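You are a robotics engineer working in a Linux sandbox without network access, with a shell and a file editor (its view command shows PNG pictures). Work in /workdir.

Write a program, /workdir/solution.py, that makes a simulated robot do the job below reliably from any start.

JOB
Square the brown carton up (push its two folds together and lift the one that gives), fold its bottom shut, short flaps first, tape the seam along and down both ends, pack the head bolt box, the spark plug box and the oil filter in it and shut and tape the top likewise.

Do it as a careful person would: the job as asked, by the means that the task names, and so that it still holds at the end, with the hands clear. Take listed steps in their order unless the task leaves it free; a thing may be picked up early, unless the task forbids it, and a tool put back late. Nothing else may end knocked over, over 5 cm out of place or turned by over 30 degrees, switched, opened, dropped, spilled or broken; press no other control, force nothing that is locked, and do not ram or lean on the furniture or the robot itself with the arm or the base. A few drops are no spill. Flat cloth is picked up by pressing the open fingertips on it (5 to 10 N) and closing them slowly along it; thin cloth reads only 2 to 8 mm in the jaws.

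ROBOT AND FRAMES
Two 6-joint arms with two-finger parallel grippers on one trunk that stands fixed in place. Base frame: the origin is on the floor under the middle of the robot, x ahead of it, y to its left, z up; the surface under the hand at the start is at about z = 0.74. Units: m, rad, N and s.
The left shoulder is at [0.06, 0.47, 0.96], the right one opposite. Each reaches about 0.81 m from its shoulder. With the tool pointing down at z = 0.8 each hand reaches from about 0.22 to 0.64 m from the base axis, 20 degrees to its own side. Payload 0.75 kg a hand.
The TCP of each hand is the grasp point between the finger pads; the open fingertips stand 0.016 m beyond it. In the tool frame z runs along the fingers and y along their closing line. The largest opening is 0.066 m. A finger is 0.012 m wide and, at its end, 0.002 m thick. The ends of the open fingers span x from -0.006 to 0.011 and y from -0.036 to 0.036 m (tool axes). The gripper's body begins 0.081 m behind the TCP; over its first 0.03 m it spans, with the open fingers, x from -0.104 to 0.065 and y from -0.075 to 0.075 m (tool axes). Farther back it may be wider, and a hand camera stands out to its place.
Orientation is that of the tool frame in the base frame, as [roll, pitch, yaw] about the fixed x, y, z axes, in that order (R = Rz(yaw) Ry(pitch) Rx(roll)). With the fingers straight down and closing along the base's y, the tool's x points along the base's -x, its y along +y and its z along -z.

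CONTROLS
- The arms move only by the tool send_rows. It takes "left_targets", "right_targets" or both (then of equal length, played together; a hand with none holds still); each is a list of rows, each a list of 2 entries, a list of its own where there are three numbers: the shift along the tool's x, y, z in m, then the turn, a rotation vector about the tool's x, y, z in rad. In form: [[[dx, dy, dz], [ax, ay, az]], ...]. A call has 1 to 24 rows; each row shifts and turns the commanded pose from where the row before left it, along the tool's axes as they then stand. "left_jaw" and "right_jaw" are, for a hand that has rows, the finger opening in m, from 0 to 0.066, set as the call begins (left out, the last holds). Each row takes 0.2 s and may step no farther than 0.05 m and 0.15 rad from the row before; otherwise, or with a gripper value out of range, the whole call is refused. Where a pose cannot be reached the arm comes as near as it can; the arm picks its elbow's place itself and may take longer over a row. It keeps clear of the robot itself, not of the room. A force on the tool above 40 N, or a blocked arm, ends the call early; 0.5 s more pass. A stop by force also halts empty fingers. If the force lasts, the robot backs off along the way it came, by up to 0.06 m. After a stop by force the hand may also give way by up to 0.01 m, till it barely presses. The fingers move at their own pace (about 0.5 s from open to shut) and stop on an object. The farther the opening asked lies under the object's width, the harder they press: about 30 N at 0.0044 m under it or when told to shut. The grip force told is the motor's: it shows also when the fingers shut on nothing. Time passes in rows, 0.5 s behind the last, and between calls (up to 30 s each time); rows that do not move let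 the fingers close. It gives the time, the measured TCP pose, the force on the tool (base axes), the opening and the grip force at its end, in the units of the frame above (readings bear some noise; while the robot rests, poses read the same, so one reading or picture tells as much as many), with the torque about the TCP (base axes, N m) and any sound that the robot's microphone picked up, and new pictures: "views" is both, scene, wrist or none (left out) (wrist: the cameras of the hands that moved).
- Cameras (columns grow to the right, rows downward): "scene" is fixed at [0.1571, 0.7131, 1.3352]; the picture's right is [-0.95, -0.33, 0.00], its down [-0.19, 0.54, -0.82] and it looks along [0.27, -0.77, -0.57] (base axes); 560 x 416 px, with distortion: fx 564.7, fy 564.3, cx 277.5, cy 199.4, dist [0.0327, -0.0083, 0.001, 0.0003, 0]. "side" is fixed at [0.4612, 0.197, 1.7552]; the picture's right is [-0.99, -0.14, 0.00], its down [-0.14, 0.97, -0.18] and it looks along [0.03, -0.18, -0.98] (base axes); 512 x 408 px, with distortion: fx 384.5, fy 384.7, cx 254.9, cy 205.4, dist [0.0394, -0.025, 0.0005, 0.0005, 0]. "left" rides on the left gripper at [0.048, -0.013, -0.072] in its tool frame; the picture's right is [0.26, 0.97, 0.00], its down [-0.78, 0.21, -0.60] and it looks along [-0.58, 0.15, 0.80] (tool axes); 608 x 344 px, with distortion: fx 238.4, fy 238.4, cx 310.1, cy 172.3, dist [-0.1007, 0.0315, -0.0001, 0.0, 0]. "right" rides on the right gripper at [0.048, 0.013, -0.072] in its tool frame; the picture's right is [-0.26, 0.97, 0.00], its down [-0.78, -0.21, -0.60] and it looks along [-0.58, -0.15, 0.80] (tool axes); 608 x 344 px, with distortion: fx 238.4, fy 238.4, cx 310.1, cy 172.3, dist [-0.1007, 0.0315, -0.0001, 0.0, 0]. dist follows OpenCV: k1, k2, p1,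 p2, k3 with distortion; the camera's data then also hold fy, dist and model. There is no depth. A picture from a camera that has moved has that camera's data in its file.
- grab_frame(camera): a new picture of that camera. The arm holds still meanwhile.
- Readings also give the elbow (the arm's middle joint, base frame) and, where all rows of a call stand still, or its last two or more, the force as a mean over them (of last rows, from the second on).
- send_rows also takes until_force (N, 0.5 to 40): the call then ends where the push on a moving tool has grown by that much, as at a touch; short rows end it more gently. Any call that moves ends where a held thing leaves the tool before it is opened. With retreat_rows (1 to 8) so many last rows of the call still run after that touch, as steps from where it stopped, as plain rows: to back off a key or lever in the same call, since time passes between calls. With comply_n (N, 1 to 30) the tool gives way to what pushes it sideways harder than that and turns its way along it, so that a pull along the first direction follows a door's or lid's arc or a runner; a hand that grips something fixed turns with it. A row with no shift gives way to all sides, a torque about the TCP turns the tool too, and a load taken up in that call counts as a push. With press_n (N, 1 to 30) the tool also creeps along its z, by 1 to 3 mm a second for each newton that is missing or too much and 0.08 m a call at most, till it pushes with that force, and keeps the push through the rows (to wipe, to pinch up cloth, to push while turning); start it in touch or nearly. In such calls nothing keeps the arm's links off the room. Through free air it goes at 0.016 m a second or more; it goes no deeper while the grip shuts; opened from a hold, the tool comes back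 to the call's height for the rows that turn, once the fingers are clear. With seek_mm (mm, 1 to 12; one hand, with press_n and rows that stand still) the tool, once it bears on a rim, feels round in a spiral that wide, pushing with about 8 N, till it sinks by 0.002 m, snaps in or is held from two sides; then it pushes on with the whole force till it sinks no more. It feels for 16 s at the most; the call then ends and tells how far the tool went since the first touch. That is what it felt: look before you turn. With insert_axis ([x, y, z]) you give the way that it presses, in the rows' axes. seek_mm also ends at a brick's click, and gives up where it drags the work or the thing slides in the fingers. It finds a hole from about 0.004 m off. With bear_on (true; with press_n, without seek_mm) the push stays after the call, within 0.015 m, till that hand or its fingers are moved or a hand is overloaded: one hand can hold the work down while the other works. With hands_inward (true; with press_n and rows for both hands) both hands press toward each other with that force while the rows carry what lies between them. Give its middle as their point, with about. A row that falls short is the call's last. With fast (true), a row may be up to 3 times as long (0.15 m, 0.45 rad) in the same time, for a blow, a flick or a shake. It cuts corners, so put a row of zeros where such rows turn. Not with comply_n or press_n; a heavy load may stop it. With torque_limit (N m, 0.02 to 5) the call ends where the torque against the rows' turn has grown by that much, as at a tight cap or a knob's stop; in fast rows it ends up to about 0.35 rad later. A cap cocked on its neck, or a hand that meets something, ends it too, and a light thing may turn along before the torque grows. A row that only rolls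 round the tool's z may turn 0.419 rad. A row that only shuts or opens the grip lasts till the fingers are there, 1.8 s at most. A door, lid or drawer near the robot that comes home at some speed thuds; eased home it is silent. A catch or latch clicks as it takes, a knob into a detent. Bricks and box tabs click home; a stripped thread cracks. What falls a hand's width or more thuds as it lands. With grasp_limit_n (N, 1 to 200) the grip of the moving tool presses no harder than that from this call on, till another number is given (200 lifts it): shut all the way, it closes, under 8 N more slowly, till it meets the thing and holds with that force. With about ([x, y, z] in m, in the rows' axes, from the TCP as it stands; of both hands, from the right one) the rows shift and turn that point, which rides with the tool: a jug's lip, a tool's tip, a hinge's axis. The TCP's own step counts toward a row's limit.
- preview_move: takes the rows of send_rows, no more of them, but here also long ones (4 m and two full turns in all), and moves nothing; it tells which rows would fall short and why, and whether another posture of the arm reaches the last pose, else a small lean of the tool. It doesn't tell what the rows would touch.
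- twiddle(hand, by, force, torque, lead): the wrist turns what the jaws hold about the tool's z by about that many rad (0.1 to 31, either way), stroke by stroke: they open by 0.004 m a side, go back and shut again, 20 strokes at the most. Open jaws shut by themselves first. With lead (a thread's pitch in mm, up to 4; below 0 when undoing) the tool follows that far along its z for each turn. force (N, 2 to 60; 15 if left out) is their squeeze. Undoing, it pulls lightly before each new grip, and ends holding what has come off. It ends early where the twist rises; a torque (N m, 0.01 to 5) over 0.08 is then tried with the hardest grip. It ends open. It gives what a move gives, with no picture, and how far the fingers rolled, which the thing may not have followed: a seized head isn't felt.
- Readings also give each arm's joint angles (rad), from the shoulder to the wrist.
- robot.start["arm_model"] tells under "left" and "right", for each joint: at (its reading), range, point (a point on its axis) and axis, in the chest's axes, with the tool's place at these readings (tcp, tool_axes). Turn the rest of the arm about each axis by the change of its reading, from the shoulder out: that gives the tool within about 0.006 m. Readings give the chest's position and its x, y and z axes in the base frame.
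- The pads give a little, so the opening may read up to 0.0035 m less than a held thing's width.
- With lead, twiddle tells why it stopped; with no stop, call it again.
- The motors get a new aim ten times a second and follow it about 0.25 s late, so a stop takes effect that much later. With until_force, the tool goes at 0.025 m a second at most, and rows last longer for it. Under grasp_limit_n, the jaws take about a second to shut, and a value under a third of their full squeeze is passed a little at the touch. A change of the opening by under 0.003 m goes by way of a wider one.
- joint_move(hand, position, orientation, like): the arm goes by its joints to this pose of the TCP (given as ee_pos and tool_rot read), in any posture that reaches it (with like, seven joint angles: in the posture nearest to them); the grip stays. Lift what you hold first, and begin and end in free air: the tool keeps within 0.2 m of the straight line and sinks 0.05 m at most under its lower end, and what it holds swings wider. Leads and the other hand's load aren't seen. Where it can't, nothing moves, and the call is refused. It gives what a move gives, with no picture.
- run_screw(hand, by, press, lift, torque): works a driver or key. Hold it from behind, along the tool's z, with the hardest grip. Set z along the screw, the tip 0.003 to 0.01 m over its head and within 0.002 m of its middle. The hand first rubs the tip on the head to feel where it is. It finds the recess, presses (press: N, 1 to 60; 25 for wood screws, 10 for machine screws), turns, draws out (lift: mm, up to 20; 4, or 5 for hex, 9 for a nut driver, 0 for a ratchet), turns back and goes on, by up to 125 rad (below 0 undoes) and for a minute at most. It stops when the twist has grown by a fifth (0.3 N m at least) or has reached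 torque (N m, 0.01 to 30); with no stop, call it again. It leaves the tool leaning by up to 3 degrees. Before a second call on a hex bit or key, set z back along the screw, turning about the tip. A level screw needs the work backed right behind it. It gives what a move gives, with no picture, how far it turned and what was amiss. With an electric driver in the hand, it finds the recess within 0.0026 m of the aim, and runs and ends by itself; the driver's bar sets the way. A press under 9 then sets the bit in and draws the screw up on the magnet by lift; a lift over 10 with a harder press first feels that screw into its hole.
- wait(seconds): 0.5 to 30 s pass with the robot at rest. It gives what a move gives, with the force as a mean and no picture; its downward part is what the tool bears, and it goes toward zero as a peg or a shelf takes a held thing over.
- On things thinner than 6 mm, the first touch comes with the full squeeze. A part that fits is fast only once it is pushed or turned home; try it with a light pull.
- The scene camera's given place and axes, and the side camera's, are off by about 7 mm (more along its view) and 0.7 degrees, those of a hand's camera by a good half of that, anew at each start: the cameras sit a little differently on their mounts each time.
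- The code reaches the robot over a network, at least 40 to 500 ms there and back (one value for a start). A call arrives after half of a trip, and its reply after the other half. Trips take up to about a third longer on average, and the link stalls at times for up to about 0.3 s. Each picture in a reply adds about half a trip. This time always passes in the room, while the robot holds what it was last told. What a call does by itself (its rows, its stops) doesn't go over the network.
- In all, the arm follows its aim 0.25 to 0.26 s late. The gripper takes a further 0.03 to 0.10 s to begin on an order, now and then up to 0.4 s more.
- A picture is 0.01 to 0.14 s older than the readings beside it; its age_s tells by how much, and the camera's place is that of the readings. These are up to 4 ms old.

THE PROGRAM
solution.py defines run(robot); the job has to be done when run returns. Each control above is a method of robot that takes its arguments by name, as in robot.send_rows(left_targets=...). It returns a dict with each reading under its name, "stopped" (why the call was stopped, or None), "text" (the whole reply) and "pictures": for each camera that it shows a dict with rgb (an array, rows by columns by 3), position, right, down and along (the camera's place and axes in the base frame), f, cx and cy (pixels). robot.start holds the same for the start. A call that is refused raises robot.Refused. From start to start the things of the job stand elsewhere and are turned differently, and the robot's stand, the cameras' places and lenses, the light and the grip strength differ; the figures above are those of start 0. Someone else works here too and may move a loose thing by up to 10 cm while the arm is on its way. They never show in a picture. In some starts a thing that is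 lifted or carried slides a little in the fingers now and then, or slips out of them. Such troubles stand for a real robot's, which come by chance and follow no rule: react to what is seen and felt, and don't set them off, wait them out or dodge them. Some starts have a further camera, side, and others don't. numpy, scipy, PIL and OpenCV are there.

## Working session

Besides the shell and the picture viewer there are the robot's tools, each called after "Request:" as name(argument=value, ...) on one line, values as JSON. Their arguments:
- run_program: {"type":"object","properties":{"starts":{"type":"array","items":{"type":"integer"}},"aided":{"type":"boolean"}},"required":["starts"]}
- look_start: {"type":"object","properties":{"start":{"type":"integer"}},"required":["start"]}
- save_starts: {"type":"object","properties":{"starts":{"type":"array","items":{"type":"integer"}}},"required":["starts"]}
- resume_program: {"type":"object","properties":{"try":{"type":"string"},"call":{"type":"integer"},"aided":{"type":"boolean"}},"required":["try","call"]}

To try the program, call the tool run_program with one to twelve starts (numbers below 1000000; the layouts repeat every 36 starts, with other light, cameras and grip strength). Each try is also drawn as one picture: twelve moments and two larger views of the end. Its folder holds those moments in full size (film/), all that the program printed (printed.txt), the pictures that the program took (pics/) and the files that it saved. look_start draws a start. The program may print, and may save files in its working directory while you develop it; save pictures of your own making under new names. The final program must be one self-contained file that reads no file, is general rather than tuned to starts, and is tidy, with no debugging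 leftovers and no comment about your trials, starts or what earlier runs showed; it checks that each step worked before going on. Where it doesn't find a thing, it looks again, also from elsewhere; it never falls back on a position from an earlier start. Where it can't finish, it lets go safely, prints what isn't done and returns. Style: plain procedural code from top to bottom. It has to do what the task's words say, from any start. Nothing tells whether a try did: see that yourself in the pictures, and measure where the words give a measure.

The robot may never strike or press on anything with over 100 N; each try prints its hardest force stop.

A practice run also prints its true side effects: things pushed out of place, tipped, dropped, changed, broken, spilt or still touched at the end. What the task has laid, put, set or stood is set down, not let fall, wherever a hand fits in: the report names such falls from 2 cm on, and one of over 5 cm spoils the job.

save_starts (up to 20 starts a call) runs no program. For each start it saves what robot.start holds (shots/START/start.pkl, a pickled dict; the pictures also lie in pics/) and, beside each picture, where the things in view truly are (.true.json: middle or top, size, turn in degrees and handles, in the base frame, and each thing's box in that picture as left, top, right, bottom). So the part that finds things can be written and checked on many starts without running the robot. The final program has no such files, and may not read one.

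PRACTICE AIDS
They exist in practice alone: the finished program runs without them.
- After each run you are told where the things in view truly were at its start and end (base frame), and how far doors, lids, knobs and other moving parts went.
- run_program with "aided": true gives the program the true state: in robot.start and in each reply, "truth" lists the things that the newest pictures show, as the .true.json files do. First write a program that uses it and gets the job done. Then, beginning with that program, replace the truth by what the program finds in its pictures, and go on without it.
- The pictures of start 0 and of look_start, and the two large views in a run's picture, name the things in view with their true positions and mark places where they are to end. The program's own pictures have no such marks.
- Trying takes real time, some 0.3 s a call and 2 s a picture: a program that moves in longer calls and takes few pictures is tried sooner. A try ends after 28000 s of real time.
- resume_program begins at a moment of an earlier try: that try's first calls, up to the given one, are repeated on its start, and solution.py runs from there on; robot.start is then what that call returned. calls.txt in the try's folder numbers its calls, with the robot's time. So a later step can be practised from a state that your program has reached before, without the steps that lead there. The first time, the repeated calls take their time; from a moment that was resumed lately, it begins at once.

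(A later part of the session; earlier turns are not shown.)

```bash
cd /workdir && cat src/a_geometry.py src/b_arms.py
```

```text
"""Squares up a carton, tapes its bottom, packs three parts in it and tapes its top.

Lengths are in m. A pose is a 4 x 4 matrix in the base frame. Angles are in degrees,
except for joint angles and rotation vectors, which are in rad.
"""
from itertools import product

import cv2
import numpy as np
from scipy.ndimage import map_coordinates
from scipy.optimize import least_squares
from scipy.spatial.transform import Rotation

EX, EY, EZ = np.eye(3)
TABLE = 0.74
HANDS = ('left', 'right')
SIDE = {'left': 1, 'right': -1}
OTHER = {'left': 'right', 'right': 'left'}


# ---------------------------------------------------------------- geometry

def vec(*values):
    return np.array(values, float)


def unit(v):
    return v / np.linalg.norm(v, axis=-1, keepdims=True)


def sin(angle):
    return np.sin(np.radians(angle))


def cos(angle):
    return np.cos(np.radians(angle))


def wrap(angle, period=360):
    return (angle + period / 2) % period - period / 2


def shift(x, y=None, z=None):
    """The pose that moves by a vector, or a stack of such poses."""
    p = np.asarray(x, float) if y is None else np.stack(np.broadcast_arrays(x, y, z), -1)
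    T = np.zeros(p.shape[:-1] + (4, 4)) + np.eye(4)
    T[..., :3, 3] = p
    return T


def turn(axis, angle):
    """The pose that turns about the axis 'x', 'y' or 'z', or a stack of such poses."""
    i, j = {'x': (1, 2), 'y': (2, 0), 'z': (0, 1)}[axis]
    T = np.zeros(np.shape(angle) + (4, 4)) + np.eye(4)
    T[..., i, i] = T[..., j, j] = cos(angle)
    T[..., j, i] = sin(angle)
    T[..., i, j] = -sin(angle)
    return T


def twist(position, rotation_vector):
    T = shift(position)
    T[:3, :3] = cv2.Rodrigues(np.array(rotation_vector, float))[0]
    return T


def rotation_vector(T):
    return Rotation.from_matrix(T[..., :3, :3]).as_rotvec()


def inverse(T):
    return np.linalg.inv(T)


def origin(T):
    return T[..., :3, 3]


def axis(T, i):
    return T[..., :3, i]


def apply(T, points):
    return np.asarray(points, float) @ np.swapaxes(T[..., :3, :3], -1, -2) + (origin(T) if T.ndim == 2 else origin(T)[..., None, :])


def at(position, T):
    """The orientation of T at another position."""
    return shift(position - origin(T)) @ T


def heading(direction):
    return np.degrees(np.arctan2(direction[..., 1], direction[..., 0]))


def lying(x, y, yaw, z=TABLE):
    return shift(x, y, z) @ turn('z', yaw)


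def pointing(azimuth, dip, spin=0):
    """A tool orientation. With no spin the fingers close level and the camera is underneath."""
    return turn('z', azimuth) @ turn('y', 90 + np.asarray(dip, float)) @ turn('z', spin)


def subdivide(ways, step, angle):
    """Fills in poses between those of each hand's way, equally many for all hands."""
    ways = {hand: np.array(way) for hand, way in ways.items()}
    turns = {hand: rotation_vector(inverse(way[:-1]) @ way[1:]) for hand, way in ways.items()}
    counts = np.max([np.maximum(np.linalg.norm(np.diff(origin(way), axis=0), axis=1) / step,
                                np.linalg.norm(turns[hand], axis=1) / angle) for hand, way in ways.items()], axis=0)
    counts = np.maximum(np.ceil(counts - 1e-6), 1).astype(int)
    leg = np.repeat(np.arange(len(counts)), counts)
    part = np.concatenate([np.arange(1, n + 1) / n for n in counts])[:, None]
    filled = {}
    for hand, way in ways.items():
        poses = shift(origin(way[leg]) * (1 - part) + origin(way[leg + 1]) * part)
        poses[:, :3, :3] = way[leg, :3, :3] @ Rotation.from_rotvec(turns[hand][leg] * part).as_matrix()
        filled[hand] = np.concatenate([way[:1], poses])
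    return filled


# ---------------------------------------------------------------- the arms

SHOULDER = {'left': vec(0.06, 0.47, 0.9605), 'right': vec(0.06, -0.47, 0.9605)}
UPPER_ARM, FOREARM, WRIST, ELBOW_SET = 0.30594, 0.30, 0.20, 0.1974
LOWEST = vec(-3.054, -1.815, 0.035, -3.054, -1.8326, -3.054)
HIGHEST = vec(3.054, 1.2217, 3.1067, 3.054, 2.199, 3.054)
FINGER_END = 0.016
WIDE = 0.066

# Spheres (x, y, z, radius) in the tool frame; those of a finger move out with half the opening.
FINGER_SPHERES = np.array([[0, 0.001, 0.011, 0.006], [0, 0.003, -0.005, 0.009], [0, 0.007, -0.025, 0.014], [0, 0.012, -0.05, 0.02]])
BODY_SPHERES = np.array([[0, y, -0.094, 0.02] for y in (-0.058, -0.03, 0, 0.03, 0.058)]
                        + [[0.048, 0, -0.092, 0.022], [-0.065, 0, -0.125, 0.027], [-0.093, 0, -0.125, 0.027],
                           [0, 0, -0.125, 0.034], [0, 0, -0.16, 0.036], [0, 0, -0.2, 0.045]])

ROBOT = {}
ARM = {hand: {'offset': np.zeros(6), 'load': np.zeros((0, 4)), 'busy': None} for hand in HANDS}
OBSTACLES = {'table': [(shift(0.5, 0, TABLE - 0.5), vec(2, 2, 0.5))],
             'trunk': [(shift(-0.03, 0, 0.6), vec(0.2, 0.6, 0.24))]}


def forward(hand, q):
    """The tool's pose and the elbow's place for joint angles, or for a stack of them."""
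    a = np.degrees(np.moveaxis(np.asarray(q, float), -1, 0))
    s = -SIDE[hand]
    base = turn('z', s * a[0])
    elbow = SHOULDER[hand] + UPPER_ARM * axis(base @ turn('y', a[1] + np.degrees(ELBOW_SET)), 2)
    forearm = shift(elbow) @ base @ turn('y', a[1] + a[2]) @ shift(0, 0, FOREARM)
    return forearm @ turn('z', s * a[3]) @ turn('y', a[4]) @ turn('z', s * a[5]) @ shift(0, 0, WRIST), elbow


def joints(hand, T, bend):
    """The joint angles for poses, with the wrist bent to the side `bend`, and how far they are from a limit."""
    s = -SIDE[hand]
    d = origin(T) - WRIST * axis(T, 2) - SHOULDER[hand]
    stretch = ((d * d).sum(-1) - UPPER_ARM ** 2 - FOREARM ** 2) / (2 * UPPER_ARM * FOREARM)
    elbow = np.arccos(np.clip(stretch, -1, 1))
    swing = np.arctan2(d[..., 1], d[..., 0])
    lean = (np.arctan2(np.hypot(d[..., 0], d[..., 1]), d[..., 2])
            - np.arctan2(FOREARM * np.sin(elbow), UPPER_ARM + FOREARM * np.cos(elbow)))
    M = turn('y', -np.degrees(lean + elbow)) @ turn('z', -np.degrees(swing)) @ T
    q = np.stack([s * swing, lean - ELBOW_SET, elbow + ELBOW_SET,
                  s * np.arctan2(bend * M[..., 1, 2], bend * M[..., 0, 2]),
                  bend * np.arccos(np.clip(M[..., 2, 2], -1, 1)),
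                  s * np.arctan2(bend * M[..., 2, 1], -bend * M[..., 2, 0])], -1)
    read = q - ARM[hand]['offset']
    limits = np.minimum(np.minimum(q, read) - LOWEST, HIGHEST - np.maximum(q, read)).min(-1)
    return q, np.minimum.reduce([limits, np.abs(q[..., 4]) - 0.12, elbow - 0.2 - np.maximum(stretch - 1, 0)])


def follow(hand, poses, bend):
    """The joint angles along a way, and their least distance from a limit."""
    q, margin = joints(hand, poses, bend)
    jump = np.abs(np.diff(q, axis=0)).max() if len(q) > 1 else 0
    return q, min(margin.min(), 1.0 - jump)


def bend_of(hand):
    return 1 if ARM[hand]['q'][4] >= 0 else -1


def spheres(hand, q, jaw):
    """Centres and radii of spheres round the fingers, the gripper, the forearm and the load, for a stack of joint angles."""
    T, elbow = forward(hand, q)
    finger = FINGER_SPHERES + vec(0, jaw / 2, 0, 0)
    gripper = np.vstack([finger, finger * vec(1, -1, 1, 1), BODY_SPHERES])
    wrist = origin(T) - WRIST * axis(T, 2)
    forearm = np.stack([wrist + (elbow - wrist) * part for part in (0.2, 0.4, 0.6, 0.8, 1)], -2)
    load = ARM[hand]['load']
    return (np.concatenate([apply(T, gripper[:, :3]), forearm, apply(T, load[:, :3])], -2),
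            np.r_[gripper[:, 3], [0.045] * 5, load[:, 3]])


def distance(points, boxes):
    """How far points lie outside the nearest of some boxes (pose, half sizes)."""
    least = np.full(points.shape[:-1], np.inf)
    for T, half in boxes:
        d = np.abs((points - origin(T)) @ T[:3, :3]) - half
        least = np.minimum(least, np.linalg.norm(np.maximum(d, 0), axis=-1) + np.minimum(d.max(-1), 0))
    return least


def room(hand, q, jaw, touching=(), moving=()):
    """The free space round an arm for a stack of joint angles.

    The fingers and their load may meet what is `touching`, and what is `moving` does not count.
    """
    centres, radii = spheres(hand, q, jaw)
    body = slice(2 * len(FINGER_SPHERES), 2 * len(FINGER_SPHERES) + len(BODY_SPHERES) + 5)
    free = np.full(len(q), np.inf)
    for name, boxes in OBSTACLES.items():
        if name not in moving:
            part = body if name in touching else slice(None)
            free = np.minimum(free, (distance(centres[:, part], boxes) - radii[part]).min(-1))
    if OTHER[hand] not in moving:
        free = np.minimum(free, (distance_to_arm(centres, OTHER[hand]) - radii).min(-1) - 0.01)
    return free


def distance_to_arm(points, hand):
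    centres, radii = spheres(hand, ARM[hand]['q'][None], ARM[hand]['jaw'])
    return (np.linalg.norm(points[..., None, :] - centres[0], axis=-1) - radii).min(-1)


def motor_joints(hand, reply):
    """The joint angles as the motors read them, refined by the tool's pose."""
    coarse = vec(*reply[hand + '_joint angles'])[[0, 1, 3, 4, 5, 6]]
    fine = joints(hand, read_pose(hand, reply), 1 if coarse[4] >= 0 else -1)[0]
    return fine if np.abs(fine - coarse).max() < 0.03 else coarse


def read_pose(hand, reply):
    return twist(reply[hand + '_ee_pos'], Rotation.from_euler('xyz', reply[hand + '_tool_rot']).as_rotvec())


def where(hand):
    """Where the tool truly is."""
    return forward(hand, motor_joints(hand, ROBOT['reply']) + ARM[hand]['offset'])[0]


def opening(hand):
    return ROBOT['reply'][hand + '_finger_gap']


def aim(hand, by=0):
    """Where the tool was last sent, shifted."""
    return shift(by + np.zeros(3)) @ ARM[hand]['aim']


def lag(hand):
    return origin(aim(hand)) - origin(where(hand))


def command_for(hand, q, drag):
    """The pose to command so that the joints come to rest at q, although their friction holds them back."""
    play = vec(0.0035, 0.0135 + 0.012 * abs(np.sin(q[1] + ELBOW_SET)), 0.008, 0.003, 0.004, 0.003)
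    return forward(hand, q - ARM[hand]['offset'] + play * drag)[0]


def take_bearings(hand):
    """Takes the place at which a free arm rests as the result of its last command."""
    arm = ARM[hand]
    arm['q'] = motor_joints(hand, ROBOT['reply']) + arm['offset']
    arm['command'] = command_for(hand, arm['q'], arm['drag'])


def stand_still(hands):
    """Gives up the hands' aims, as after a stop."""
    for hand in hands:
        ARM[hand].update(drag=np.zeros(6), aim=where(hand))
        take_bearings(hand)


def start_arms(robot):
    ROBOT.update(robot=robot, reply=robot.start)
    for hand in HANDS:
        ARM[hand]['jaw'] = opening(hand)
    stand_still(HANDS)


def send(paths, jaws=None, **options):
    """Drives the arms through stacks of joint angles. Gives the text of the replies."""
    rows = {hand: [] for hand in paths}
    for step in zip(*paths.values()):
        goals, pieces = {}, 1
        for hand, q in zip(paths, step):
            arm = ARM[hand]
            arm['drag'] = np.clip(arm['drag'] + (q - arm['q']) / 0.001, -1, 1)
            arm['q'] = q
            goals[hand] = command_for(hand, q, arm['drag'])
            change = inverse(arm['command']) @ goals[hand]
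            pieces = max(pieces, int(max(np.linalg.norm(origin(change)) / 0.0495, np.linalg.norm(rotation_vector(change)) / 0.149)) + 1)
        for hand, goal in goals.items():
            change = inverse(ARM[hand]['command']) @ goal
            move, spin = origin(change) / pieces, rotation_vector(change) / pieces
            rows[hand] += [[apply(twist(0 * EZ, -k * spin), move).tolist(), spin.tolist()] for k in range(pieces)]
            ARM[hand]['command'] = goal
    for hand in paths:
        ARM[hand]['aim'] = forward(hand, ARM[hand]['q'])[0]
    for hand, jaw in (jaws or {}).items():
        ARM[hand]['jaw'] = options[hand + '_jaw'] = float(min(jaw, WIDE))
    text = ''
    for first in range(0, len(rows[hand]), 24):
        reply = ROBOT['robot'].send_rows(**{hand + '_targets': rows[hand][first:first + 24] for hand in rows}, **options)
        ROBOT['reply'] = reply
        text += reply['text']
        dbg_reply(paths)
        if reply['stopped'] or 'out of reach' in reply['text']:
            stand_still(paths)
            raise RuntimeError('a move was cut short: %s' % (reply['stopped'] or 'out of reach'))
    return text


def press(ways, step=0.01, jaws=None, **options):
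    """Moves the hands through lists of poses, in touch with something or about to be."""
    ways = subdivide({hand: [aim(hand)] + list(way) for hand, way in ways.items()}, step, min(0.12, step * 6))
    paths = {}
    for hand, way in ways.items():
        q, margin = follow(hand, way, bend_of(hand))
        if margin < min(-0.1, follow(hand, way[:1], bend_of(hand))[1]):
            raise RuntimeError('the %s arm cannot follow its way' % hand)
        paths[hand] = q[1:]
    return send(paths, jaws, **options)


def glide(ways, step=0.03, jaws=None, **options):
    """Moves the hands through lists of poses in free air."""
    press(ways, step, jaws, **options)
    for hand in ways:
        take_bearings(hand)


def settle(*hands):
    """Corrects what the last free move fell short by."""
    for _ in range(3):
        astray = [hand for hand in hands if np.linalg.norm(lag(hand)) > 0.0015]
        if astray:
            glide({hand: [aim(hand)] for hand in astray})


def set_jaws(jaws, **options):
    for hand, jaw in jaws.items():
        ARM[hand]['jaw'] = jaw
        options.update({hand + '_jaw': jaw, hand + '_targets': [[[0, 0, 0], [0, 0, 0]]] * 3})
    ROBOT['reply'] = ROBOT['robot'].send_rows(**options)
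    dbg_reply(jaws)
    if ROBOT['reply']['stopped']:
        stand_still(jaws)


def wait(seconds):
    ROBOT['reply'] = ROBOT['robot'].wait(seconds=seconds)


def feel(directions, farthest, step=0.003, give=0.003):
    """Advances the hands in small steps until each falls behind. Gives the poses of those that met something."""
    before = {hand: lag(hand) @ d for hand, d in directions.items()}
    met = {}
    for _ in range(round(farthest / step)):
        going = {hand: d for hand, d in directions.items() if hand not in met}
        if going:
            press({hand: [aim(hand, step * d)] for hand, d in going.items()})
        met.update({hand: where(hand) for hand, d in going.items() if lag(hand) @ d - before[hand] > give})
    return met


def joint_path(hand, corners):
    """Joint angles along straight lines between corners. The wrist passes its straight pose by itself."""
    stops = [corners[0]]
    for b in corners[1:]:
        a = stops[-1]
        if a[4] * b[4] < 0:
            middle = a + (b - a) * a[4] / (a[4] - b[4])
            stops += [middle + vec(0, 0, 0, 0, 0.17 * np.sign(end[4]), 0) for end in (a, b)]
        stops.append(b)
    path = [stops[0][None]]
    for a, b in zip(stops, stops[1:]):
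        T = forward(hand, np.linspace(a, b, 9))[0]
        length = np.linalg.norm(np.diff(origin(T), axis=0), axis=1).max() / 0.038
        angle = np.linalg.norm(rotation_vector(inverse(T[:-1]) @ T[1:]), axis=1).max() / 0.125
        count = 1 if a[4] * b[4] < 0 else int(max(8 * length, 8 * angle, np.abs(b - a).max() / 0.14)) + 1
        path.append(np.linspace(a, b, count + 1)[1:])
    return np.vstack(path)


def route(hand, goal, jaw):
    """A short way by the joints to the goal that keeps clear of everything, or None."""
    start = ARM[hand]['q']
    jaw = max(jaw, ARM[hand]['jaw'])
    ends = room(hand, np.array([start, goal]), jaw)
    chance = np.random.default_rng(0)
    for tried in range(400):
        spread = min(tried / 60, 1)
        between = [start + (goal - start) * part + spread * (chance.normal(size=6) * vec(0.25, 0.2, 0.25, 0.2, 0.3, 0.2) - vec(0, 0.25, 0, 0, 0, 0))
                   for part in (chance.uniform(0, 0.15), chance.uniform(0.85, 1))] if tried else []
        between = [np.clip(q, LOWEST + vec(0.15, 0.15, 0.5, 0.15, 0.15, 0.15), HIGHEST - 0.15) for q in between]
        if any(abs(q[4]) < 0.2 for q in between):
            continue
        path = joint_path(hand, [start] + between + [goal])
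        steps = np.abs(np.diff(path, axis=0)).max(1)
        gone = np.r_[0, np.cumsum(steps)]
        needed = np.minimum(0.04, np.minimum(ends[0] + 0.06 * gone, ends[1] + 0.06 * (gone[-1] - gone))) - 0.004
        if (room(hand, path, jaw) >= needed).all():
            return path[1:]
    return None


def eased(path):
    """The steps of a path after its start, with the last ones shortened so that the arm does not overshoot."""
    last = len(path) - 1
    places = np.r_[np.arange(1, last - 2), last - vec(2.1, 1.4, 0.8, 0.35, 0.1, 0)]
    return np.column_stack([np.interp(places[places > 0], np.arange(len(path)), angles) for angles in path.T])


def swing(hand, path, jaw):
    """Drives a free arm along a route. Rows cannot take the wrist through its straight pose, so that is a joint move."""
    arm = ARM[hand]
    for piece in np.split(path, np.flatnonzero(np.diff(path[:, 4] >= 0)) + 1):
        if piece[0, 4] * arm['q'][4] < 0:
            q = piece[0] - arm['offset']
            T = forward(hand, q)[0]
            ROBOT['reply'] = ROBOT['robot'].joint_move(
                hand=hand, position=origin(T).tolist(), like=np.insert(q, 2, 0).tolist(),
                orientation=Rotation.from_matrix(T[:3, :3]).as_euler('xyz').tolist())
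            arm.update(q=piece[0], command=T)
            if len(piece) > 5:
                swing(hand, piece[1:3], jaw)
                piece = piece[3:]
        send({hand: eased(np.vstack([arm['q'], piece]))}, {hand: jaw})
    take_bearings(hand)


def travel(hand, goal, jaw=WIDE):
    """Takes a hand through free air to joint angles. The other hand makes way if it has to and can."""
    path = route(hand, goal, jaw) if room(hand, goal[None], jaw)[0] > -0.005 else None
    if path is None and not ARM[OTHER[hand]]['busy']:
        park(OTHER[hand])
    path = route(hand, goal, jaw) if path is None else path
    if path is None:
        raise RuntimeError('no free way for the %s arm' % hand)
    swing(hand, path, jaw)


def park(hand):
    goal = joints(hand, shift(0.33, 0.42 * SIDE[hand], 1.06) @ pointing(0, 80), 1)[0]
    path = route(hand, goal, ARM[hand]['jaw'])
    if path is None:
        raise RuntimeError('no free way for the %s arm' % hand)
    swing(hand, path, ARM[hand]['jaw'])


def rate(hand, way, jaw, touching=(), moving=()):
    """How well a hand can follow a way: 1 at best, below 0 if it cannot. Also gives the first joint angles."""
    way = subdivide({hand: list(way) + [way[-1]]}, 0.04, 0.2)[hand]
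    now = bend_of(hand)
    q, margin = follow(hand, way, now)
    if margin < 0.3:
        q, margin = max((q, margin), follow(hand, way, -now), key=lambda path: path[1] + 0.02 * (path[0][0, 4] * now > 0))
    mark = min(margin / 0.3, 1)
    if mark > -1:
        mark = min(mark, room(hand, q, jaw, touching, (OTHER[hand],) * (not ARM[OTHER[hand]]['busy']) + moving).min() / 0.025)
    return mark, q[0]


def best(hand, way_of, options, jaw, touching=(), moving=()):
    """The way that rates best, with its mark. Options are a cost, which counts against the mark, and arguments for `way_of`."""
    top, chosen = -np.inf, None
    for cost, *choice in sorted(options, key=lambda option: option[0]):
        if 1 - cost <= top:
            break
        way = way_of(*choice)
        mark, q = rate(hand, way, jaw, touching, moving)
        if mark - cost - (mark < 0) > top:
            top, chosen = mark - cost - (mark < 0), {'mark': mark, 'way': way, 'q': q, 'jaw': jaw, 'choice': choice}
    return chosen


def worst(plans):
    return min(plan['mark'] for plan in plans.values())


def approach(plans):
    """Brings the hands to the first poses of their ways, in a posture from which they can follow them."""
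    dbg('approach', {hand: (plan['mark'], plan['choice']) for hand, plan in plans.items()})
    if worst(plans) < -0.3:
        raise RuntimeError('it is out of reach or hemmed in')
    for hand in 2 * sorted(plans, key=lambda hand: -room(hand, plans[hand]['q'][None], plans[hand]['jaw'])[0]):
        if np.abs(plans[hand]['q'] - ARM[hand]['q']).max() > 0.1 or ARM[hand]['jaw'] != plans[hand]['jaw']:
            travel(hand, plans[hand]['q'], plans[hand]['jaw'])


def part_of(plans, first, last=None):
    return {hand: plan['way'][first:last] for hand, plan in plans.items()}


def withdraw(*hands):
    """Draws hands back along their fingers and upward until they are clear."""
    for _ in range(7):
        tight = [hand for hand in hands if room(hand, ARM[hand]['q'][None], ARM[hand]['jaw'])[0] < 0.02]
        if tight:
            glide({hand: [aim(hand, 0.025 * unit(EZ - axis(aim(hand), 2)))] for hand in tight}, 0.015)


def fingertip(T, finger=0, jaw=0):
    """The tool's pose that puts the end of a finger (-1 or 1, or 0 for their middle) at T."""
    return T @ shift(0, -finger * jaw / 2, -FINGER_END)
```

```bash
cd /workdir && cat src/c_vision.py src/d_things.py
```

```text
# ---------------------------------------------------------------- seeing
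#
# A shape is a list of parts (colour, corners): prisms whose corners are two equal rings, one after the other.
# It is found by sliding it over the colour in the pictures and then fitting its outline to their edges.

CAMERA = {}


def take(name):
    """A new picture with its camera's data."""
    reply = ROBOT['reply']
    picture = ROBOT['robot'].grab_frame(camera=name)['pictures'][name]
    given = shift(picture['position'])
    given[:3, :3] = Rotation.from_matrix(np.column_stack([picture['right'], picture['down'], picture['along']])).as_matrix()
    camera = CAMERA.setdefault(name, {'correction': np.zeros(6), 'tints': []})
    view = {'name': name, 'rgb': picture['rgb'], 'mount': given, 'colours': {},
            'focus': vec(picture['f'], picture.get('fy', picture['f'])), 'centre': vec(picture['cx'], picture['cy']),
            'dist': np.array(picture.get('dist', np.zeros(5)), float)}
    if name in HANDS:
        view.update(q=motor_joints(name, reply), mount=inverse(read_pose(name, reply)) @ given)
    pixels = picture['rgb'][::3, ::3].reshape(-1, 3) + 8.0
    tint = np.log(pixels / pixels[:, 1:2])
    pale = (pixels.min(1) > 110) & (pixels.max(1) < 261) & (np.abs(tint[:, 0] - 0.03) < 0.09) & (np.abs(tint[:, 2] + 0.1) < 0.13)
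    if len(camera['tints']) < 7 and pale.sum() > 200:
        camera['tints'].append(np.median(tint[pale & (pixels[:, 1] >= np.median(pixels[pale, 1]))], axis=0))
    dbg_view(view)
    return view


def eye(view, offset=None, correction=None):
    """The pose of a view's camera, by the calibration in use or the one given."""
    name = view['name']
    correction = CAMERA[name]['correction'] if correction is None else correction
    T = view['mount'] @ twist(correction[:3], correction[3:])
    return forward(name, view['q'] + (ARM[name]['offset'] if offset is None else offset))[0] @ T if name in HANDS else T


def flatten(T, points):
    """Points as directions from a camera at T."""
    local = (points - origin(T)) @ T[:3, :3]
    return local[..., :2] / np.maximum(local[..., 2:], 0.01)


def distort(view, xy):
    k1, k2, p1, p2, k3 = view['dist']
    x, y = xy[..., 0], xy[..., 1]
    r2 = np.minimum(x * x + y * y, 4.0)
    bent = xy * (1 + r2 * (k1 + r2 * (k2 + r2 * k3)))[..., None]
    bent += np.stack([2 * p1 * x * y + p2 * (r2 + 2 * x * x), p1 * (r2 + 2 * y * y) + 2 * p2 * x * y], -1)
    return bent * view['focus'] + view['centre']


def colour(view, name):
    """How much each pixel has of a colour, from 0 to about 1. 'robot' is what is dark and grey."""
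    if name not in view['colours']:
        tints = CAMERA[view['name']]['tints'] or [vec(0.03, 0, -0.1)]
        rgb = (cv2.GaussianBlur(view['rgb'].astype(np.float32), (0, 0), 0.7) + 8) / np.exp(np.median(tints, axis=0)).astype(np.float32)
        r, g, b = np.moveaxis(rgb / np.percentile(rgb[::4, ::4, 1], 92), -1, 0)
        rg, gb = np.log(r / g), np.log(g / b)
        recipes = {
            'robot': lambda: (g < 0.5) & (np.abs(rg) + np.abs(gb) < 0.2 + 0.02 / g),
            'brown': lambda: np.minimum(rg / 0.15, gb / 0.21) * np.clip(g / 0.1 - 1, 0, 1),
            'print': lambda: np.minimum(rg / 0.07, gb / 0.07) * np.clip(g / 0.1 - 1, 0, 1),
            'tape': lambda: (rg + gb) / 2,
            'orange': lambda: (rg + gb - 0.5) / 0.4 * np.clip(rg / 0.15, 0, 1),
            'red': lambda: (rg - 1.2 * gb - 0.05) / 0.5,
            'yellow': lambda: (g - b) / 0.55 * np.clip((gb - 0.3) / 0.2, 0, 1) * np.clip((0.5 - rg) / 0.15, 0, 1),
            'green': lambda: (g - r - 0.03) / 0.3 * np.clip((gb + 0.08) / 0.1, 0, 1),
            'blue': lambda: np.minimum((-rg - gb - 0.4) / 0.5, (-gb - 0.2) / 0.2),
            'white': lambda: np.minimum(np.minimum(r, g), b) / 1.2}
        view['colours'][name] = np.clip(recipes[name](), 0, 1).astype(np.float32)
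    return view['colours'][name]


def sample(view, name, pixels, outside=0.0):
    return map_coordinates(colour(view, name), np.moveaxis(pixels[..., ::-1], -1, 0), order=1, cval=outside)


def seen_as(view, name, points):
    """How much of a colour shows at points, and whether they can be seen."""
    pixels = distort(view, flatten(eye(view), points))
    return sample(view, name, pixels), 1 - sample(view, 'robot', pixels, 1.0)


def block(T, half):
    return apply(T, np.array([[x, y, z] for z in (-1, 1) for x, y in ((-1, -1), (1, -1), (1, 1), (-1, 1))]) * half)


def drum(T, radii, heights):
    around = np.arange(0, 360, 18)
    return apply(T, np.vstack([np.column_stack([r * cos(around), r * sin(around), np.full(len(around), z)]) for r, z in zip(radii, heights)]))


def probes(shape):
    """Points (colour, places, weight) inside a shape's parts and round those that are flat."""
    found = []
    for name in dict.fromkeys(name for name, _ in shape):
        inner, outer = [], []
        for corners in [corners for other, corners in shape if other == name]:
            rings = corners.reshape(2, -1, 3)
            flat = np.linalg.norm(rings[0, 0] - rings[1, 0]) < 1e-4
            if len(corners) == 8:
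                rings = np.concatenate([rings + (np.roll(rings, -1, 1) - rings) * part for part in (0, 1 / 3, 2 / 3)], 1)
            rim = rings.reshape(-1, 3) if np.linalg.norm(rings[0, 0] - rings[1, 0]) > 0.01 else rings.mean(0)
            middle = corners.mean(0)
            inner += [middle + (rim - middle) * 0.87, middle + (rim[::2] - middle) * 0.45]
            if flat and name != 'white':
                outer.append(middle + (rim - middle) * 1.25)
        found.append((name, np.vstack(inner), 0.3 if name == 'white' else 1.0))
        if outer:
            found.append((name, np.vstack(outer), -0.7))
    return found


def match(points, poses, views):
    """How well the probe points agree with the pictures at each of a stack of poses."""
    total = np.zeros(len(poses))
    for name, places, weight in points:
        for view in views:
            value, visible = seen_as(view, name, apply(poses, places))
            total += weight * (value * visible + 0.3 * (1 - visible) * (weight > 0)).mean(-1) / len(views)
    return total


def search(shape, views, guess, reach, yaws, step):
    """The place and turn on the table (x, y, yaw) near a guess at which a shape, given about the origin, matches best."""
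    points = probes(shape)
    x, y = np.meshgrid(*[np.arange(-r, r + step / 2, step) + g for g, r in zip(guess, np.broadcast_to(reach, 2))])
    places = np.column_stack([x.ravel(), y.ravel()])
    if len(places) > 150:
        name, inside, _ = points[0]
        hub = [(name, inside.mean(0) + (inside[::4] - inside.mean(0)) * 0.3, 1)]
        likely = np.max([match(hub, lying(*places.T, guess[2] + yaw, 0), views) for yaw in yaws[::max(1, len(yaws) // 6)]], axis=0)
        places = places[np.argsort(-likely + np.linalg.norm(places - guess[:2], axis=1) * 0.05)[:150 + len(places) // 20]]
    tries = np.array([(x, y, guess[2] + yaw) for x, y in places for yaw in yaws])
    spacing = vec(step, step, np.ptp(yaws) / max(len(yaws) - 1, 1))
    for keep in (12, 6, 3, 1):
        marks = match(points, lying(*tries.T, 0), views) - 0.1 * np.linalg.norm(tries[:, :2] - guess[:2], axis=1)
        leaders = tries[np.argsort(-marks)[:keep]]
        spacing = spacing / 2
        tries = (leaders[:, None] + np.array(list(product((-1, 0, 1), repeat=3))) * spacing).reshape(-1, 3)
    return leaders[0]


def outline(shape, view, T, reach):
    """Where the pictured edges lie near the outline of a shape.

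    Gives the corner numbers and share along them of the outline's points that have an edge, the edges' pixels,
    and how many points could have had one.
    """
    flat = flatten(T, np.vstack([corners for _, corners in shape]))
    height, width = view['rgb'].shape[:2]
    pad = 150
    plain = flat * view['focus'] + view['centre'] + pad
    starts = np.cumsum([0] + [len(corners) for _, corners in shape])
    found, expected = [np.zeros((0, 5))], 0
    for name in dict.fromkeys(name for name, _ in shape):
        canvas = np.zeros((2 * (height + 2 * pad), 2 * (width + 2 * pad)), np.uint8)
        sides = []
        for (other, _), first, last in zip(shape, starts, starts[1:]):
            if other == name:
                hull = first + cv2.convexHull(plain[first:last].astype(np.float32), returnPoints=False)[:, 0]
                cv2.fillConvexPoly(canvas, np.clip(plain[hull] * 32, -4e5, 4e5).astype(np.int32), 1, shift=4)
                for i, j in zip(hull, np.roll(hull, -1)):
                    length = np.linalg.norm(plain[j] - plain[i])
                    count = min(int(length / 5 + 0.6), 60)
                    sides += [(i, j, (k + 0.5) / count) for k in range(count)]
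        if not sides:
            continue
        sides = np.array(sides)
        i, j, share = sides[:, 0].astype(int), sides[:, 1].astype(int), sides[:, 2:]
        corners = np.vstack([corners for _, corners in shape])
        here, ahead = [flatten(T, corners[i] + (corners[j] - corners[i]) * (share + more)) for more in (0, 0.01)]
        outward = unit(ahead - here + 1e-12)[:, ::-1] * vec(1, -1)
        beside = (here * view['focus'] + view['centre'] + pad)[:, None] + outward[:, None] * vec(1.2, 4)[:, None]
        rim = map_coordinates(canvas, 2 * np.moveaxis(beside[..., ::-1], -1, 0), order=0, cval=1).max(1) == 0
        steps = np.arange(-reach - 4, reach + 4.1, 0.5)
        lines = distort(view, here[rim, None] + outward[rim, None] * steps[:, None] / view['focus'])
        values = sample(view, name, lines)
        hidden = sample(view, 'robot', lines, 1.0) > 0.5
        drop = (values[:, 2:-14] + values[:, 4:-12] + values[:, 6:-10] - values[:, 10:-6] - values[:, 12:-4] - values[:, 14:-2]) / 3
        k = np.argmax(drop * (1 - 0.4 * np.abs(steps[8:-8]) / reach), axis=1)
        rows = np.arange(len(k))[:, None]
        window = k[:, None] + np.arange(2, 16)
        fall = np.maximum(-np.diff(values[rows, window], axis=1), 0) ** 2 + 1e-9
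        along = (fall * (steps[window[:, 1:]] - 0.25)).sum(1) / fall.sum(1)
        good = (drop[rows[:, 0], k] > (0.12 if name == 'white' else 0.2)) & ~hidden[rows, window[:, [0, 1, -2, -1]]].any(1)
        expected += (good | ~hidden[:, len(steps) // 2 - 8:len(steps) // 2 + 9].any(1)).sum()
        found.append(np.column_stack([sides[rim], distort(view, here[rim] + outward[rim] * along[:, None] / view['focus'])])[good])
    found = np.vstack(found)
    return found[:, 0].astype(int), found[:, 1].astype(int), found[:, 2:3], found[:, 3:], expected


def misses(shape, views, eyes, edges):
    """By how many pixels the edges found miss the shape's outline, view by view."""
    corners = np.vstack([corners for _, corners in shape])
    errors = []
    for view, T, (i, j, share, pixels, _) in zip(views, eyes, edges):
        here, ahead = [distort(view, flatten(T, corners[i] + (corners[j] - corners[i]) * (share + more))) for more in (0, 0.01)]
        along, off = unit(ahead - here + 1e-9), pixels - here
        errors.append(off[:, 0] * along[:, 1] - off[:, 1] * along[:, 0])
    return errors


def fit(shape_of, views, guess, spread, reaches=(10, 6, 3, 3), eyes_of=None, start=None):
    """The figures near a guess whose shape fits the pictures best.

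    Also gives their standard errors and the share of the visible outline that was met.
    """
    guess, spread = np.array(guess, float), np.array(spread, float)
    fixed = [eye(view) for view in views]
    eyes_of = eyes_of or (lambda figures: fixed)
    z = np.zeros(len(guess)) if start is None else (start - guess) / spread
    for reach in reaches:
        figures = guess + spread * z
        shape = shape_of(figures)
        edges = [outline(shape, view, T, reach) for view, T in zip(views, eyes_of(figures))]
        scale = max(reach / 4, 0.8)

        def residuals(z):
            error = np.concatenate(misses(shape_of(guess + spread * z), views, eyes_of(guess + spread * z), edges))
            return np.r_[np.sign(error) * np.sqrt(np.log1p((error / scale) ** 2)) * 0.7, z]

        solved = least_squares(residuals, z, max_nfev=8, ftol=1e-3)
        z = solved.x
    figures = guess + spread * z
    met = (np.abs(np.concatenate(misses(shape_of(figures), views, eyes_of(figures), edges))) < 2).sum()
    doubt = spread * np.sqrt(np.diag(np.linalg.inv(solved.jac.T @ solved.jac)))
    dbg_fit(shape_of(figures), views, eyes_of(figures), edges)
    return figures, doubt, met / max(sum(edge[-1] for edge in edges), 25)


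# ---------------------------------------------------------------- the things
#
# The carton's frame lies in the middle of its four walls: x runs along the seam, z toward the flaps that are uppermost.
# Its flaps are listed as those at -x, +x, -y and +y; their angles are 0 in line with the wall and 90 when shut.

LONG, SHORT, WALL, FLAP, CARD = 0.22, 0.15, 0.101, 0.0756, 0.004
END_WALL = LONG / 2 + CARD
SHORT_HINGE = vec(-0.112, 0, 0.047)
LONG_HINGE = vec(0, -0.077, 0.0505)
LID = 0.0525
UPRIGHT, SHUT = np.zeros(4), np.full(4, 90.0)

# A part's frame lies in the middle of its foot, with x along its length.
GOODS = {'head bolt box': ('green', vec(0.138, 0.04, 0.03)),
         'spark plug box': ('yellow', vec(0.09, 0.048, 0.026)),
         'oil filter': ('blue', vec(0.054, 0.054, 0.054))}
BOARD = vec(0.16, 0.27, 0.008)

# The gun's frame, as it lies: x from the handle to the head, z up from its side plate.
GUN_HEIGHT = 0.029
GRIP = vec(-0.10, -0.017, 0)
ROLL = vec(0.036, 0.01, 0)
ROLLER = vec(0.1415, -0.05, 0)
ROLLER_RADIUS = 0.0125

# The leaflet's frame lies in the middle of its lower edge, with x pointing away from the reader.
LEAFLET = turn('y', -63) @ shift(0.1485, 0, 0)

# What is known so far about the things.
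JOB = {'packed': []}


def carton_boxes(T, square=90, upper=UPRIGHT, lower=UPRIGHT):
    """The walls and flaps as boxes. `square` is the angle between the walls at the corner at -x, -y."""
    slant = vec(cos(square), sin(square), 0) * SHORT / 2
    walls = (shift(-LONG / 2, 0, 0) @ turn('z', square + 180), shift(LONG / 2, 0, 0) @ turn('z', square),
             shift(-slant), shift(slant) @ turn('z', 180))
    boxes = []
    for k, wall in enumerate(walls):
        length, hinge = (SHORT, SHORT_HINGE[2]) if k < 2 else (LONG, LONG_HINGE[2])
        middle = T @ wall @ shift(0, -CARD / 2, 0)
        boxes.append((middle, vec(length / 2, CARD / 2, hinge)))
        for way, angle in ((1, upper[k]), (-1, lower[k])):
            flap = middle @ shift(0, 0, way * hinge) @ turn('x', -way * angle) @ shift(0, 0, way * FLAP / 2)
            boxes.append((flap, vec(length / 2 - 0.0035, CARD / 2, FLAP / 2)))
    return boxes


def carton_shape(*state):
    return [('brown', block(T, half)[[0, 1, 5, 4, 3, 2, 6, 7]]) for T, half in carton_boxes(*state)]


def on_its_side(x, y, yaw, square):
    """The carton's frame when it lies on the long wall whose middle is at x, y, with its bottom flaps at -y."""
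    return lying(x, y, yaw) @ shift(SHORT / 2 * cos(square), 0, CARD + SHORT / 2 * sin(square)) @ turn('x', 90)


def tube_shape(figures):
    return carton_shape(on_its_side(*figures), figures[3])


def standing(x, y, yaw, lower):
    """The carton's frame when it stands on its lower flaps, whether they are open or shut."""
    return lying(x, y, yaw, TABLE + LID + (FLAP - CARD / 2) * cos(lower[2]))


def place_of(T):
    return vec(T[0, 3], T[1, 3], heading(axis(T, 0)))


def good_shape(name, T):
    """The can, or the printed top of a box."""
    paint, (length, width, height) = GOODS[name]
    if paint == 'blue':
        return [(paint, drum(T, (0.0255, 0.0255), (0, height - 0.005))), (paint, drum(T, (0.0255, 0.016), (height - 0.005, height - 0.001)))]
    return [(paint, block(T @ shift(0, 0.16 * width, height), vec(length / 2, 0.34 * width, 0))),
            ('white', block(T @ shift(0, -0.34 * width, height), vec(length / 2, 0.16 * width, 0)))]


def gun_shape(T):
    return [('red', drum(T @ shift(ROLL), (0.0367, 0.0367), (0.026, 0.026))),
            ('red', block(T @ shift(-0.0875, -0.017, 0.001), vec(0.0635, 0.009, 0.014)))]


def leaflet_shape(T):
    """Its two rows of drawings."""
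    return [('print', drum(T @ LEAFLET @ shift(up, across, 0), (0.038, 0.038), (0, 0)))
            for up in (-0.09, 0.042) for across in (-0.15, -0.05, 0.05, 0.15)]


def note_leaflet(T, width):
    OBSTACLES['leaflet'] = [(T @ LEAFLET @ shift(0, 0, -0.04), vec(0.155, width / 2, 0.045))]


def note_carton(T, square, upper, lower):
    JOB.update(carton=T, square=square, upper=np.array(upper, float), lower=np.array(lower, float))
    OBSTACLES['carton'] = carton_boxes(T, square, upper, lower)


def note_tube(figures):
    JOB['tube'] = np.array(figures, float)
    note_carton(on_its_side(*figures), figures[3], UPRIGHT, UPRIGHT)


def note_thing(name, T):
    JOB[name] = T
    if name == 'tape gun':
        OBSTACLES[name] = [(T @ shift(-0.09, -0.017, -0.007), vec(0.064, 0.012, 0.022)), (T @ shift(0.065, 0, 0), vec(0.089, 0.0625, 0.029))]
    else:
        OBSTACLES[name] = [(T @ shift(0, 0, GOODS[name][1][2] / 2), GOODS[name][1] / 2)]


def rim_points(boxes):
    """Points along the edges of the thin boxes of a carton."""
    ring = np.array([(x, 0, z) for x in np.linspace(-1, 1, 7) for z in (-1, 0, 1) if abs(x) == 1 or z])
    return np.vstack([apply(T, ring * half) for T, half in boxes])


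def clearance(points, moving):
    """How far points are from the things on the table, apart from those that are `moving`."""
    boxes = [box for name in OBSTACLES if name not in moving + ('table',) for box in OBSTACLES[name]]
    return distance(points, boxes).min()
```

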